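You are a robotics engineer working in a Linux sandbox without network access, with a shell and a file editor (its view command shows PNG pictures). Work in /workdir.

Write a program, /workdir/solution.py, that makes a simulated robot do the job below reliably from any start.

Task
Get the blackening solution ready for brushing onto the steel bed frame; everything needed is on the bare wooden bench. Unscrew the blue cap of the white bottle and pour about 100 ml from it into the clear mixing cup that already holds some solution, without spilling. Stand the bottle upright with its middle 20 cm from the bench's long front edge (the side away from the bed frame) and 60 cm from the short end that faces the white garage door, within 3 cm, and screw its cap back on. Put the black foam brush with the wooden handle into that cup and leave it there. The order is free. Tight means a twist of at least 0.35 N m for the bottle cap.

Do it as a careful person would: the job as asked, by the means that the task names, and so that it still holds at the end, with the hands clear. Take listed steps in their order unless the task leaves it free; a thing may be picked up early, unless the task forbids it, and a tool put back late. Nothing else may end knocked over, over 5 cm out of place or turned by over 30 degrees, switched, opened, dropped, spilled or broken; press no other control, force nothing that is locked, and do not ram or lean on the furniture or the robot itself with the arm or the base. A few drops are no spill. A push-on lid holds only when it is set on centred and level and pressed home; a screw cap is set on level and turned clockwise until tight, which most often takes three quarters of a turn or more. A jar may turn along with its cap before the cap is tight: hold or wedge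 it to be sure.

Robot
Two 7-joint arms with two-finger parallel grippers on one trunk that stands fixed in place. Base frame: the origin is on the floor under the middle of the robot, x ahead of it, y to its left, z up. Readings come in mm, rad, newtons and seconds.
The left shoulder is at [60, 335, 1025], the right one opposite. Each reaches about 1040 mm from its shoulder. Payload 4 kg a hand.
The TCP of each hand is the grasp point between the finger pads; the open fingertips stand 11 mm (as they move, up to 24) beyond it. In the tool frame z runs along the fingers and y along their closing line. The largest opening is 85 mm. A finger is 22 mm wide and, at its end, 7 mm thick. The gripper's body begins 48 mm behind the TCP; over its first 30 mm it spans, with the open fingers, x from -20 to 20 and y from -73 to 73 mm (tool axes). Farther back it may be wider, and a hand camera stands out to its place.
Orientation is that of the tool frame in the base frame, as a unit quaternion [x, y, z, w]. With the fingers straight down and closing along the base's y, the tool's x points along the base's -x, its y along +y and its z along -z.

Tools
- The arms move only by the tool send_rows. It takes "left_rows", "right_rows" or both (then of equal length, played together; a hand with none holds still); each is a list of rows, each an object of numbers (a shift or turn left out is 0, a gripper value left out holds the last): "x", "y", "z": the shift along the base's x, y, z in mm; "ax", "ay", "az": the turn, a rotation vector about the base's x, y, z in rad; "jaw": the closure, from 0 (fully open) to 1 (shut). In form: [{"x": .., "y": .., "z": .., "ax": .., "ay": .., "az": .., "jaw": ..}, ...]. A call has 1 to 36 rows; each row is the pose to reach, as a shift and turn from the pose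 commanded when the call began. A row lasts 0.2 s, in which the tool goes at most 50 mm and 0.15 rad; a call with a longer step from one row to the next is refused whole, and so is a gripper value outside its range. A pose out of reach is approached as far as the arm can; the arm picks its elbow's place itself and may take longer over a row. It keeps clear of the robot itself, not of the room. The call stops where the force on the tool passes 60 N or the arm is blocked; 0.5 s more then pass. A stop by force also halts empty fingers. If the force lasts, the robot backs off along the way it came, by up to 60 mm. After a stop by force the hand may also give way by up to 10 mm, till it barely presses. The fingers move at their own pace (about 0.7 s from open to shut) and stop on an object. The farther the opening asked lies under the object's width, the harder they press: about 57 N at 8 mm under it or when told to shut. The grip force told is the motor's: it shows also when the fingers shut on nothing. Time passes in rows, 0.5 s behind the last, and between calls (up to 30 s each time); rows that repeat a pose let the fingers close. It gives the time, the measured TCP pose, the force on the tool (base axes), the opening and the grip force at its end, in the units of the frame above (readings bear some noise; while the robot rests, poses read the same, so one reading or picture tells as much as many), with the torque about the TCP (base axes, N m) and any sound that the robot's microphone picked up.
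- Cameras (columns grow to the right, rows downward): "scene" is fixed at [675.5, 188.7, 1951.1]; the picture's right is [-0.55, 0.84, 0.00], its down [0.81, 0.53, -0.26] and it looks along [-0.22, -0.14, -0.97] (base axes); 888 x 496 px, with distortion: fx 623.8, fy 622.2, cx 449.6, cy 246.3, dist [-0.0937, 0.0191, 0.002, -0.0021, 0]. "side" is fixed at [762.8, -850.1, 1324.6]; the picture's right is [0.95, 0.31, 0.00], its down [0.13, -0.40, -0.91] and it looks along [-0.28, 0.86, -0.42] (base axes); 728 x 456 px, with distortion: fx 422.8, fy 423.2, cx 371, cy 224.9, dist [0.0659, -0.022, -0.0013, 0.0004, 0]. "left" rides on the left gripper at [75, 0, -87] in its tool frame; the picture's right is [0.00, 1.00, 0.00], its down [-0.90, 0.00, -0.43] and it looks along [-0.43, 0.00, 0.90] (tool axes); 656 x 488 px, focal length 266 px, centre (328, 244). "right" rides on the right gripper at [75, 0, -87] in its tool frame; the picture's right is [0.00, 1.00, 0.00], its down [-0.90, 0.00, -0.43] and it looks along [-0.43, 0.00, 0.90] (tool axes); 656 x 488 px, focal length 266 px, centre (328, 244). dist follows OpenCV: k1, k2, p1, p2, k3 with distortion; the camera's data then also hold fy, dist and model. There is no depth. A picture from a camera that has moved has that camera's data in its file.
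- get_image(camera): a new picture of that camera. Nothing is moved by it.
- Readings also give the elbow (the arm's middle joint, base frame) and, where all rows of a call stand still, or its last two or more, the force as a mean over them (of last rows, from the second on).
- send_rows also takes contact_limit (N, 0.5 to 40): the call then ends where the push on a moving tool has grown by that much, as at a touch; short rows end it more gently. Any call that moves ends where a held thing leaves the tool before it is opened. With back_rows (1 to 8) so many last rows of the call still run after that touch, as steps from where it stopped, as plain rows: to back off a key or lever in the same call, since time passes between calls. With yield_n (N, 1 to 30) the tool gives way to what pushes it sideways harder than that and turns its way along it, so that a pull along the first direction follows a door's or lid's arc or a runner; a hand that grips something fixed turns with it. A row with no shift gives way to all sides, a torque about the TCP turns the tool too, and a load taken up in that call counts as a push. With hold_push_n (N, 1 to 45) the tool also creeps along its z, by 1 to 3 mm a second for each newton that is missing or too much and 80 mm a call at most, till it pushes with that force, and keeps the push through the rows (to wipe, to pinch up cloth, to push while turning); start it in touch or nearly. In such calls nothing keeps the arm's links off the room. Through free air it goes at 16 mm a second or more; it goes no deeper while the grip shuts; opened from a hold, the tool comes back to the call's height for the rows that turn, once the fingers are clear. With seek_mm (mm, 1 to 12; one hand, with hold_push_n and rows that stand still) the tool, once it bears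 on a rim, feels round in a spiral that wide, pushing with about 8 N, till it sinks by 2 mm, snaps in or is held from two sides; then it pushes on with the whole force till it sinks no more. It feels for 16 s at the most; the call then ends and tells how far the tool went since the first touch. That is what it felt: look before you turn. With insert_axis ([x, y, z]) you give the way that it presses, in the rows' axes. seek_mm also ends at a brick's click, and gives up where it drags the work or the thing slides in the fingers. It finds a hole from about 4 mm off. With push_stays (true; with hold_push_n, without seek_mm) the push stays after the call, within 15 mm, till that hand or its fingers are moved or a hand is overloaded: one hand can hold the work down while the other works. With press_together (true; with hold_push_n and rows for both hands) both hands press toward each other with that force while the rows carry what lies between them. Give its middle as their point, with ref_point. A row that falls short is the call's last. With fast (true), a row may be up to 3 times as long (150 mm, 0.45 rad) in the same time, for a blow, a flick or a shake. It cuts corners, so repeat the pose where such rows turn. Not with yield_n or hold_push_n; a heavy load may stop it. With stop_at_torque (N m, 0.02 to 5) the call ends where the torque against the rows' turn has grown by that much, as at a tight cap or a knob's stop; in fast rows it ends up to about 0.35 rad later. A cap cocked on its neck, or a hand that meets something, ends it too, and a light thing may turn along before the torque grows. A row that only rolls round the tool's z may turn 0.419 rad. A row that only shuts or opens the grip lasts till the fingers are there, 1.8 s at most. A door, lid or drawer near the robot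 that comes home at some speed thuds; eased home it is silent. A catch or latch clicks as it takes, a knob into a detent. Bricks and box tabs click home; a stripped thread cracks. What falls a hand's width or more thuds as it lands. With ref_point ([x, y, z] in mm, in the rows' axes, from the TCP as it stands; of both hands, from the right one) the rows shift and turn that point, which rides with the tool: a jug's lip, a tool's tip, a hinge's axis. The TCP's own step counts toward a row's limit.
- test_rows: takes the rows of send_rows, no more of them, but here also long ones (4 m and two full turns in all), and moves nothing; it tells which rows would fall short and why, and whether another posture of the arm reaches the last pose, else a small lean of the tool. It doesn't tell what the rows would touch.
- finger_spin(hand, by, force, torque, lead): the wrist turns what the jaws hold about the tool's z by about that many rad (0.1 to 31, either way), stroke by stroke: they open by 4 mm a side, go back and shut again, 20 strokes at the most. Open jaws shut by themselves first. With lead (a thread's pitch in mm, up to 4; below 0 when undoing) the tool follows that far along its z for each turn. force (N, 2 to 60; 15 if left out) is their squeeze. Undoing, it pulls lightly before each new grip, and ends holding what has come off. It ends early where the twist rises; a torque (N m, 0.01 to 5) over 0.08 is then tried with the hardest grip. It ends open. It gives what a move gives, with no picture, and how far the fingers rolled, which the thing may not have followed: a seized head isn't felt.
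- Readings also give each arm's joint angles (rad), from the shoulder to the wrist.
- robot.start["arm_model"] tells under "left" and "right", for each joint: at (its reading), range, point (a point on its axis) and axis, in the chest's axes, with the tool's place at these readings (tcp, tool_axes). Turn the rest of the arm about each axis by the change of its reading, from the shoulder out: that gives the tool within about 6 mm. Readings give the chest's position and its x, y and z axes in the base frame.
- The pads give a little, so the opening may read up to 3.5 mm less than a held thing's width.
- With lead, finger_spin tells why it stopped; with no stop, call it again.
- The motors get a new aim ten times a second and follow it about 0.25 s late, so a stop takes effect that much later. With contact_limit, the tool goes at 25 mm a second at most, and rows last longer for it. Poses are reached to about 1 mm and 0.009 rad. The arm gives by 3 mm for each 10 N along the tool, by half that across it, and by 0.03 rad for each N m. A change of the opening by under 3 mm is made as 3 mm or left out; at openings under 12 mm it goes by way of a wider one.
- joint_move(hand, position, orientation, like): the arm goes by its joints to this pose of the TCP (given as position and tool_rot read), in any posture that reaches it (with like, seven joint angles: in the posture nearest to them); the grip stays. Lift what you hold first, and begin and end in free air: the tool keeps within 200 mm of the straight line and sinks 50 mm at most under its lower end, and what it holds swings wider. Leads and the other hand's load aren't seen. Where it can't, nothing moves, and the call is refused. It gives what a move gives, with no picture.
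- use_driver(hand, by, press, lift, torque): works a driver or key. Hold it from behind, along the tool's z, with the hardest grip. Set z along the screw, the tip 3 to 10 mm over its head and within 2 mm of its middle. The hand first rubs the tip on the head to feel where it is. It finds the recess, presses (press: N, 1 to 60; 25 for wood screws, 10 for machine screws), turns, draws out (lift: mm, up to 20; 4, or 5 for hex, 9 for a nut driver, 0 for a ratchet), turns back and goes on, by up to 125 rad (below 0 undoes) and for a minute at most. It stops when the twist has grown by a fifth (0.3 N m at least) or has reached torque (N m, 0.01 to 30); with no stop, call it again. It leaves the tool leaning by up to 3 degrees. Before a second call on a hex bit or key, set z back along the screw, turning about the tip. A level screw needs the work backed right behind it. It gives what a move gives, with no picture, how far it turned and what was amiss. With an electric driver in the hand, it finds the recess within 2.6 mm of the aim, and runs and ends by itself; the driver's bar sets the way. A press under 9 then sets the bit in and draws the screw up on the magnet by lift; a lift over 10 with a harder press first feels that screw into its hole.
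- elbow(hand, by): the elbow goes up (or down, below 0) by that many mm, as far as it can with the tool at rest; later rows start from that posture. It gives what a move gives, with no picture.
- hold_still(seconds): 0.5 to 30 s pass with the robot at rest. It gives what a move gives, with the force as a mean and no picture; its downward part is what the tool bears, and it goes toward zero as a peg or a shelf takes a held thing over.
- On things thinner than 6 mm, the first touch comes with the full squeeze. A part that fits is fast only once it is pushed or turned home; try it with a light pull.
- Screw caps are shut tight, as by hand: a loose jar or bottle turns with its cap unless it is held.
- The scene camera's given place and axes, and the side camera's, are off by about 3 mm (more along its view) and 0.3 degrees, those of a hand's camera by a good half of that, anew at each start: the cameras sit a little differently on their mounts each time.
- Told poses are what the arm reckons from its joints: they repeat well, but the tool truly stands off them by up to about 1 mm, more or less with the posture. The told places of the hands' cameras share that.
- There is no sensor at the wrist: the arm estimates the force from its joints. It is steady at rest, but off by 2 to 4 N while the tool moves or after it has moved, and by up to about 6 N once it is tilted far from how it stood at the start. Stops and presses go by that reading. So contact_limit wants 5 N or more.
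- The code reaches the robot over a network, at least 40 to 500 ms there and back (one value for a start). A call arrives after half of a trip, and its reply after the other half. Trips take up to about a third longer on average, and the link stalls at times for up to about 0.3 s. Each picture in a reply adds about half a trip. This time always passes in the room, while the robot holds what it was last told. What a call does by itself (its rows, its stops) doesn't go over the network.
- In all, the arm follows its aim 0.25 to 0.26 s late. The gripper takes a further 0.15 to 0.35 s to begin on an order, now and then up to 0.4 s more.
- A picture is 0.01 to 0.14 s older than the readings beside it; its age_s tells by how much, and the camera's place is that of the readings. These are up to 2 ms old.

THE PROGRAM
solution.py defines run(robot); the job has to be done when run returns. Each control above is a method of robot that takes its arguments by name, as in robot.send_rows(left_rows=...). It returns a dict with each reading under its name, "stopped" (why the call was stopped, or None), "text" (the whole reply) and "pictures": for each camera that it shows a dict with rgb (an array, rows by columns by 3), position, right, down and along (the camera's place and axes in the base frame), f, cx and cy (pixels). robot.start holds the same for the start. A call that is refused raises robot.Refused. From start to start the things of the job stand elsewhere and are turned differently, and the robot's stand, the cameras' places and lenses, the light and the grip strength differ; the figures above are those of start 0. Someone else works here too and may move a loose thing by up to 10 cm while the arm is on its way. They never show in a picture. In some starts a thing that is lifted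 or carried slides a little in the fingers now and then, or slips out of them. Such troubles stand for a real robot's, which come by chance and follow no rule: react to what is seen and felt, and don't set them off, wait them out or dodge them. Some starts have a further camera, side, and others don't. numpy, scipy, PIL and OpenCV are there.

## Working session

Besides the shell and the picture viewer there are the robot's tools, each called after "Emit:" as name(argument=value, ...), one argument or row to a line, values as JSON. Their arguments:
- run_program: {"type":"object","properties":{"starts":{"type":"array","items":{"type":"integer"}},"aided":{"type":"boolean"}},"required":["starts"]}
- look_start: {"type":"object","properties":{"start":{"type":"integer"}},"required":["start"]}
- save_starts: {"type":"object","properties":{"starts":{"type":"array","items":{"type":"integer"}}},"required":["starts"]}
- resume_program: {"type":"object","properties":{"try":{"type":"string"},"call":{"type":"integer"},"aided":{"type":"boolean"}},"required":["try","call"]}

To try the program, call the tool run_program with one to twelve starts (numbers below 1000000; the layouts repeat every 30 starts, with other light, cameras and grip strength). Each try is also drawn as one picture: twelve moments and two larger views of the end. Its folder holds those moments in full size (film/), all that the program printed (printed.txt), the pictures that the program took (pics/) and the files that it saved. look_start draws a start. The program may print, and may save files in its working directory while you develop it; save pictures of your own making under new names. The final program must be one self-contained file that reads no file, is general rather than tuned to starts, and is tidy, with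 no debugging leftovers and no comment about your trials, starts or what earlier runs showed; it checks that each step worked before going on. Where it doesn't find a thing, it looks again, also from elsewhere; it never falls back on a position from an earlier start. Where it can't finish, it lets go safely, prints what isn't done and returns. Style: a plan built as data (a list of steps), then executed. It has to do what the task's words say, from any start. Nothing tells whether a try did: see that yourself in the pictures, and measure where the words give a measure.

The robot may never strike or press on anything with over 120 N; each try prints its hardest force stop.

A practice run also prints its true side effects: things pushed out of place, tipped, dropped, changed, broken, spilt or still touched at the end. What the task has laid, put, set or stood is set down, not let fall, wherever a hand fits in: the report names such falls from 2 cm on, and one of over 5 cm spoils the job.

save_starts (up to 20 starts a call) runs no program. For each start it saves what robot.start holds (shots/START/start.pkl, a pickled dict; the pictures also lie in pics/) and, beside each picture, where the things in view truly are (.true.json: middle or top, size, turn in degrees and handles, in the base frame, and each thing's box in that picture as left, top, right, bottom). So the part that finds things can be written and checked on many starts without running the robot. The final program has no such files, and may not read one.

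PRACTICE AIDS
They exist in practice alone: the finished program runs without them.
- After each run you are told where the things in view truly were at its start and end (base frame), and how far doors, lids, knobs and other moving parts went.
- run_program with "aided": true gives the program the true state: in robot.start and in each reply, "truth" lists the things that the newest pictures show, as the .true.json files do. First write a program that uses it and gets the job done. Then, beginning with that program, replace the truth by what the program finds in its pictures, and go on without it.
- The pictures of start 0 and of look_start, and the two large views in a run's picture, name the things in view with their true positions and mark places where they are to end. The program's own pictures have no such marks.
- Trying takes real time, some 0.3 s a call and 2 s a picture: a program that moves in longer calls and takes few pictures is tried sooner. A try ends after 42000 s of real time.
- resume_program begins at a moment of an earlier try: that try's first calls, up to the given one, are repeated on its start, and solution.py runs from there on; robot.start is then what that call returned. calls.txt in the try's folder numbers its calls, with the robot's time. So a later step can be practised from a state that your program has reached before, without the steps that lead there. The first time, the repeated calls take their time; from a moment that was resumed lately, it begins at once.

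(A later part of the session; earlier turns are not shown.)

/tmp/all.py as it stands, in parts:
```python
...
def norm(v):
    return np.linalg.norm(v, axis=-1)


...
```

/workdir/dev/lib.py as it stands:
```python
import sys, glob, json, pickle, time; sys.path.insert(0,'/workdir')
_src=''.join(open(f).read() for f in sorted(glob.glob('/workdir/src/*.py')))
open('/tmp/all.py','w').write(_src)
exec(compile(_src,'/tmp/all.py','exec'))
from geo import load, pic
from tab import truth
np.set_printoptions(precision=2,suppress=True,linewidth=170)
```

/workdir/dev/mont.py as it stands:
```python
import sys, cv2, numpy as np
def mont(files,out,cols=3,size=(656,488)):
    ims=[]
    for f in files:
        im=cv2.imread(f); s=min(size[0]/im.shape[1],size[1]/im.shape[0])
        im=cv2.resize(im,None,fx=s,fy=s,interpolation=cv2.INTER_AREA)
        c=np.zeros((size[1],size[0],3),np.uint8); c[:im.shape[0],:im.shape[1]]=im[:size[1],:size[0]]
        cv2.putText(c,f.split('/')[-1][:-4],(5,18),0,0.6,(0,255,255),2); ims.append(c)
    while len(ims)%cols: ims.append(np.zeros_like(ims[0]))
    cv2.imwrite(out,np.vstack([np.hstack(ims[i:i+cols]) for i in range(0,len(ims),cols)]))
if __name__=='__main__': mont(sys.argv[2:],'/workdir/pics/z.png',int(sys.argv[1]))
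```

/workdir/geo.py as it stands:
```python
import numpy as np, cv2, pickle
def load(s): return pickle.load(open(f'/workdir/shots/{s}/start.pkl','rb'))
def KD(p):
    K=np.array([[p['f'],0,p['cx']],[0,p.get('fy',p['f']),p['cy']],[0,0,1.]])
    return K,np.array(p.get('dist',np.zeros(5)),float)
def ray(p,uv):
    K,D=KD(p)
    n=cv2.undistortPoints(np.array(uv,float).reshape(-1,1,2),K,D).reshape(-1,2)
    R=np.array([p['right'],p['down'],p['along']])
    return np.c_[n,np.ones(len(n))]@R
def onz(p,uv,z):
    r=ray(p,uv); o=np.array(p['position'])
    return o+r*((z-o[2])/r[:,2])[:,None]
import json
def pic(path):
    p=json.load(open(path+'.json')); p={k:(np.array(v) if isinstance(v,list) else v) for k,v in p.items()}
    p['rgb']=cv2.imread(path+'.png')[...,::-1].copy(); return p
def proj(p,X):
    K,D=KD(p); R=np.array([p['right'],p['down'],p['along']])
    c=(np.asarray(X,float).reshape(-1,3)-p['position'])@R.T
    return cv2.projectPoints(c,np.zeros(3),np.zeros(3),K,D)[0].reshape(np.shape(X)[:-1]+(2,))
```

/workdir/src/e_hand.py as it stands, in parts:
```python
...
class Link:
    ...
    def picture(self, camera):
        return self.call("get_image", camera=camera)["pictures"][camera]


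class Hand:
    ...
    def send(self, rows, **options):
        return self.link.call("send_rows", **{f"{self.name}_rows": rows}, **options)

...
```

View /workdir/runs/006_start3/film.png

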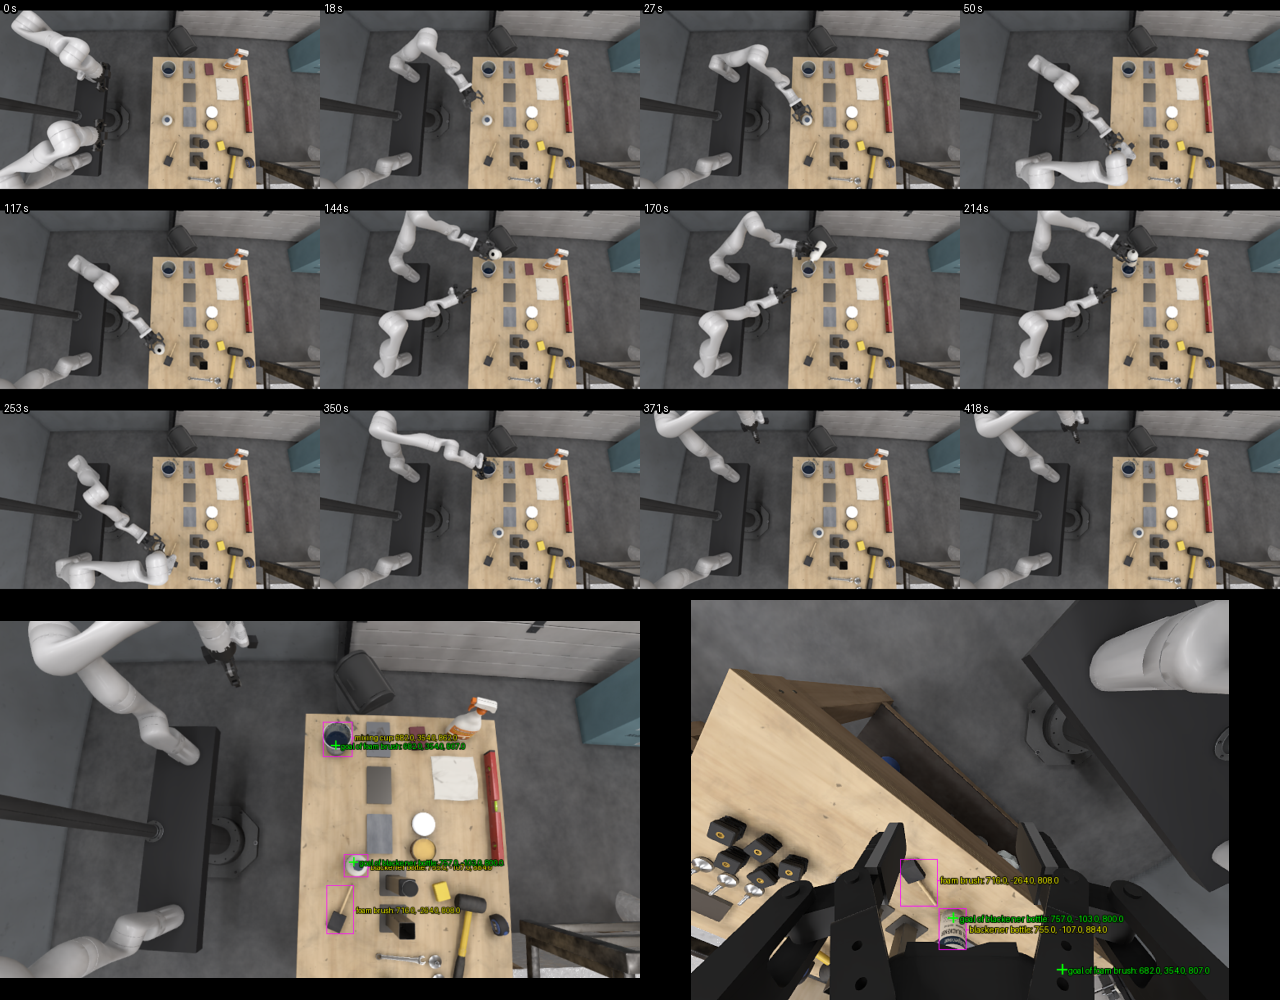

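```bash
cd /workdir; cat runs/006_start3/calls.txt | tr '\n' ';' | sed 's/get_image/img/g; s/send_rows/rows/g'; echo; ls runs/006_start3/pics | grep png | tr '\n' ' '; cat > dev/crop.py <<'E'
import sys; sys.path.insert(0,'/workdir')
import cv2, numpy as np, glob
from geo import pic, proj
def crops(files, X, half=70, out=260, cols=5, upright=True, name='/workdir/pics/z.png'):
    ims=[]
    for f in files:
        f=f[:-4] if f.endswith('.png') else f
        p=pic(f); X=np.array(X,float); u=proj(p,X); v=proj(p,X+[0,0,5]); d=v-u
        ang=np.degrees(np.arctan2(d[0],-d[1])) if upright else 0
        h=half*p['f']/np.linalg.norm(X-p['position'])
        M=cv2.getRotationMatrix2D((float(u[0]),float(u[1])),ang,out/2/h); M[:,2]+=out/2-u
        im=cv2.warpAffine(p['rgb'][...,::-1].copy(),M,(out,out),flags=cv2.INTER_CUBIC)
        cv2.putText(im,f.split('/')[-1],(3,14),0,0.45,(0,255,255),1); ims.append(im)
    while len(ims)%cols: ims.append(np.zeros_like(ims[0]))
    cv2.imwrite(name,np.vstack([np.hstack(ims[i:i+cols]) for i in range(0,len(ims),cols)]))
if __name__=='__main__':
    run,cam,a,b=sys.argv[1:5]; X=eval(sys.argv[5]); kw=eval('dict(%s)'%(sys.argv[6] if len(sys.argv)>6 else ''))
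    fs=[f for f in sorted(glob.glob(f'/workdir/runs/{run}/pics/*_{cam}.png')) if int(a)<=int(f.split('/')[-1][:3])<=int(b)]
    crops(fs,X,**kw)
E
python3 dev/crop.py 006_start3 right 62 118 '(682,354,890)' 'half=110'
```

```text
1 0.2 s img;2 0.8 s img;3 1.4 s img;4 7.4 s joint_move;5 12.7 s joint_move;6 17.9 s joint_move;7 19.4 s rows;8 19.8 s img;9 20.5 s img;10 22.5 s rows;11 22.9 s img;12 25.0 s rows;13 27.0 s rows;14 27.4 s img;15 29.6 s rows;16 32.6 s rows;17 33.9 s rows;18 36.3 s rows;19 38.2 s rows;20 39.5 s rows;21 41.5 s rows;22 43.4 s rows;23 49.8 s joint_move;24 51.2 s rows;25 51.6 s img;26 56.0 s rows;27 56.3 s img;28 58.6 s rows;29 60.8 s rows;30 108.7 s finger_spin;31 111.8 s rows;32 112.2 s img;33 113.8 s rows;34 117.2 s joint_move;35 117.5 s img;36 121.1 s rows;37 125.2 s rows;38 129.0 s rows;39 130.2 s rows;40 134.7 s joint_move;41 139.3 s joint_move;42 139.6 s img;43 140.2 s img;44 143.6 s rows;45 144.0 s img;46 146.3 s rows;47 146.6 s img;48 148.3 s rows;49 148.6 s img;50 150.2 s rows;51 150.6 s img;52 152.2 s rows;53 152.6 s img;54 154.3 s rows;55 154.6 s img;56 156.3 s rows;57 156.7 s img;58 158.3 s rows;59 158.7 s img;60 160.3 s rows;61 160.8 s img;62 162.5 s rows;63 162.8 s img;64 164.3 s rows;65 164.7 s img;66 166.1 s rows;67 166.5 s img;68 167.1 s img;69 167.6 s img;70 170.2 s hold_still;71 170.6 s img;72 173.1 s hold_still;73 173.5 s img;74 176.0 s hold_still;75 177.5 s rows;76 177.8 s img;77 178.4 s img;78 178.9 s img;79 181.5 s hold_still;80 181.8 s img;81 184.3 s hold_still;82 184.7 s img;83 187.2 s hold_still;84 188.5 s rows;85 188.8 s img;86 189.4 s img;87 189.9 s img;88 192.5 s hold_still;89 193.0 s img;90 195.5 s hold_still;91 195.9 s img;92 198.4 s hold_still;93 199.7 s rows;94 200.0 s img;95 200.6 s img;96 201.1 s img;97 203.6 s hold_still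;98 204.0 s img;99 206.5 s hold_still;100 206.9 s img;101 209.5 s hold_still;102 214.4 s rows;103 214.7 s img;104 219.5 s joint_move;105 224.0 s joint_move;106 224.3 s img;107 226.3 s rows;108 230.3 s rows;109 233.9 s rows;110 237.0 s rows;111 239.5 s rows;112 242.3 s rows;113 243.6 s rows;114 245.6 s rows;115 253.3 s joint_move;116 254.8 s rows;117 255.1 s img;118 259.2 s rows;119 259.5 s img;120 261.8 s rows;121 262.1 s img;122 262.7 s img;123 266.5 s rows;124 266.9 s img;125 267.4 s img;126 322.1 s finger_spin;127 322.5 s img;128 323.0 s img;129 324.7 s rows;130 327.0 s rows;131 329.9 s joint_move;132 330.3 s img;133 332.5 s rows;134 335.3 s rows;135 336.5 s rows;136 338.8 s rows;137 340.6 s rows;138 342.9 s rows;139 343.2 s img;140 345.3 s rows;141 350.1 s joint_move;142 354.8 s joint_move;143 355.2 s img;144 356.1 s img;145 358.6 s rows;146 362.5 s joint_move;147 364.3 s rows;148 364.6 s img;149 367.1 s rows;150 370.9 s joint_move;151 371.2 s img;152 373.4 s rows;153 377.9 s joint_move;154 379.8 s rows;155 380.2 s img;156 383.4 s rows;157 387.2 s joint_move;158 387.6 s img;159 389.7 s rows;160 393.6 s joint_move;161 395.5 s rows;162 395.9 s img;163 398.4 s rows;164 402.2 s joint_move;165 402.5 s img;166 404.6 s rows;167 408.5 s joint_move;168 410.6 s rows;169 410.9 s img;170 413.4 s rows;171 417.2 s joint_move;172 417.6 s img;
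000_left.png 000_right.png 000_scene.png 000_side.png 001_scene.png 002_left.png 003_right.png 011_scene.png 012_left.png 014_left.png 018_scene.png 033_right.png 036_right.png 042_right.png 046_scene.png 055_right.png 056_right.png 059_right.png 061_right.png 063_right.png 065_right.png 068_right.png 070_right.png 072_right.png 074_right.png 077_right.png 079_right.png 081_right.png 083_right.png 084_left.png 085_side.png 088_right.png 090_right.png 093_right.png 094_left.png 095_side.png 098_right.png 100_right.png 103_right.png 104_left.png 105_side.png 108_right.png 110_right.png 113_right.png 114_left.png 115_side.png 118_right.png 120_right.png 124_right.png 127_scene.png 140_right.png 142_right.png 144_right.png 145_left.png 147_right.png 149_left.png 152_right.png 153_left.png 157_scene.png 164_left.png 169_scene.png 170_scene.png 174_right.png 177_scene.png 181_right.png 184_scene.png 188_right.png 191_scene.png 195_right.png 198_scene.png 
```

View /workdir/pics/z.png

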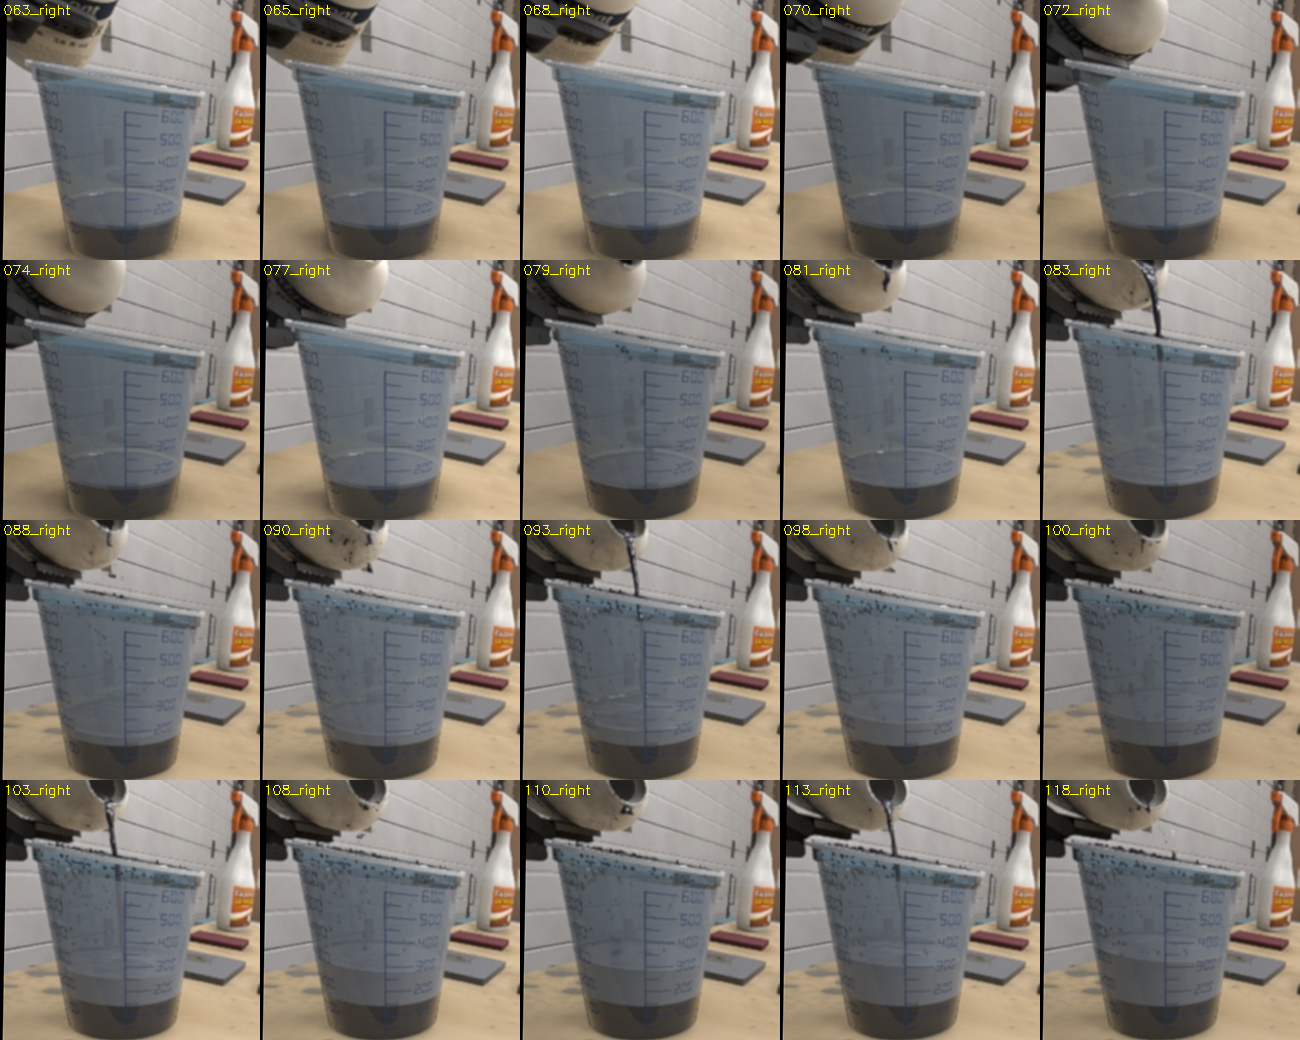

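```bash
cd /workdir; python3 - <<'E'
import sys; sys.path.insert(0,'dev')
from crop import *
P='runs/006_start3/pics/'
crops([P+n for n in ('056_right','079_right','083_right','090_right','100_right','124_right')],(682,354,900),half=135,out=520,cols=3)
E
```

```text
(no output)
```

View /workdir/pics/z.png

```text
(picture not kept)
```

```bash
cd /workdir; python3 - <<'E'
import sys; sys.path.insert(0,'dev')
from crop import *
P='runs/006_start3/pics/'
crops([P+n for n in ('046_scene','198_scene')],(682,380,820),half=150,out=656,cols=2,upright=False,name='pics/a.png')
a=cv2.imread('pics/a.png'); b=np.hstack([cv2.imread(P+n+'.png') for n in ('084_left','094_left')])
cv2.imwrite('pics/y.png',np.vstack([a,b]))
E
```

```text
(no output)
```

View /workdir/pics/y.png

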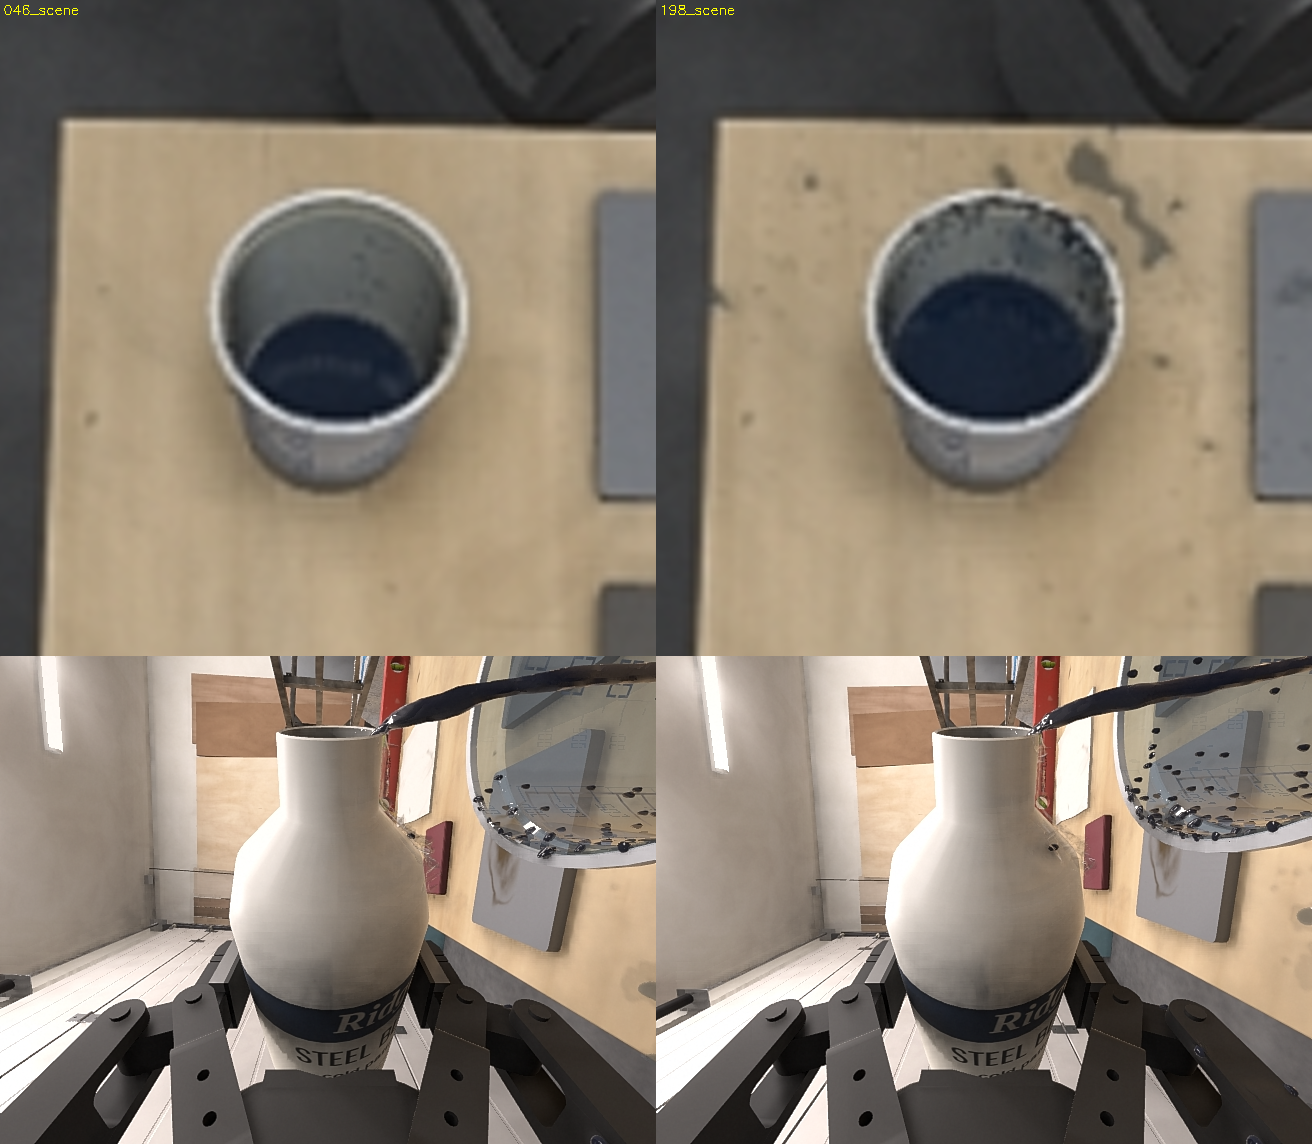

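```bash
cd /workdir
tail -5 runs/006_start0/calls.txt; python3 dev/mont.py 3 runs/006_start3/pics/{145_left,149_left,153_left,140_right,147_right,174_right}.png
```

```text
26 101.8 s send_rows
27 104.8 s send_rows
28 107.8 s send_rows
29 109.0 s send_rows
30 113.9 s joint_move
```

View /workdir/pics/z.png

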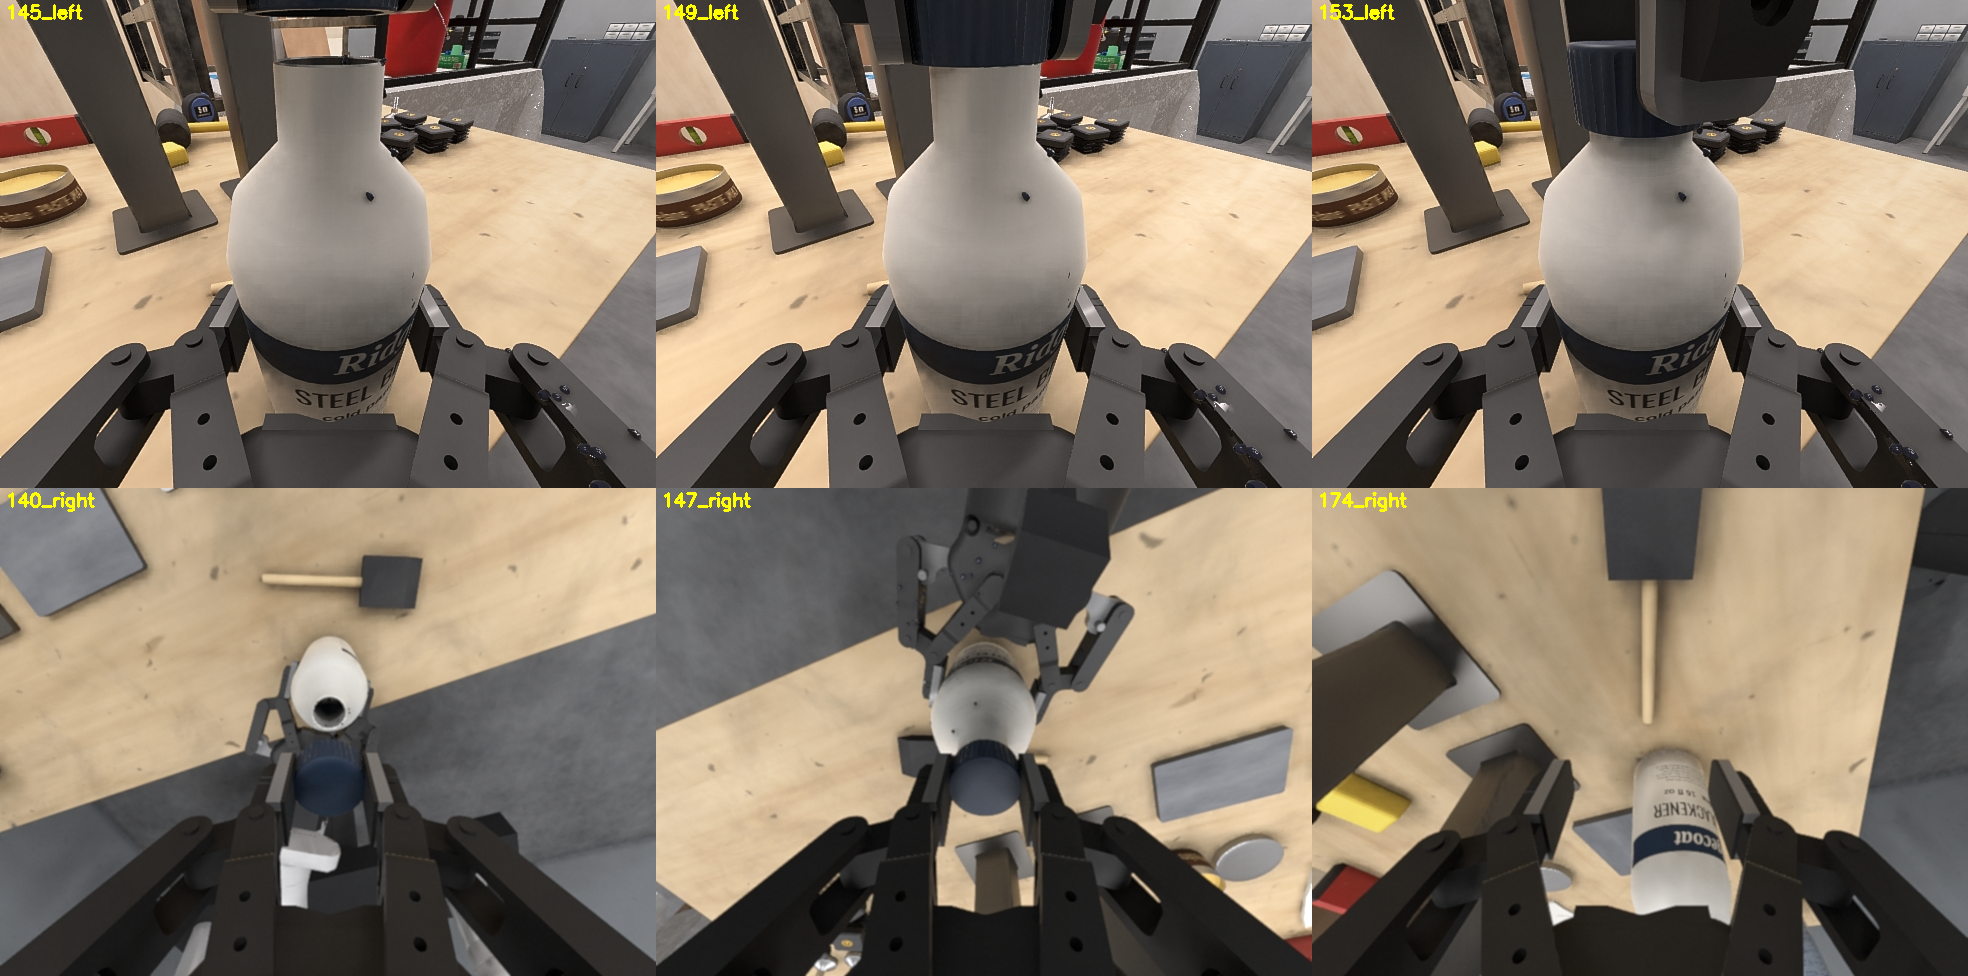

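```bash
cd /workdir && ls src dev && wc -l src/*.py && cat src/build.sh
```

```text
dev:
base.py
crop.py
e1.py
e2.py
lib.py
mk.sh
mont.py
p1.py
p2.py
p3.py
t1.py
t2.py
t3.py
t4.py
t5.py
t6.py
t7.py
t8.py
t9.py

src:
a_head.py
b_arm.py
build.sh
c_view.py
d_find.py
e_hand.py
f_plan.py
g_job.py
  113 src/a_head.py
  135 src/b_arm.py
  168 src/c_view.py
  205 src/d_find.py
  210 src/e_hand.py
  283 src/f_plan.py
  407 src/g_job.py
 1521 total
#!/bin/bash
# build.sh [final] [extra files] -> solution.py
cd /workdir
if [ "$1" = final ]; then cat src/*.py | grep -v '#dbg' > solution.py
else cat src/*.py "$@" > solution.py; fi
python3 -m py_compile solution.py && wc -l solution.py
```

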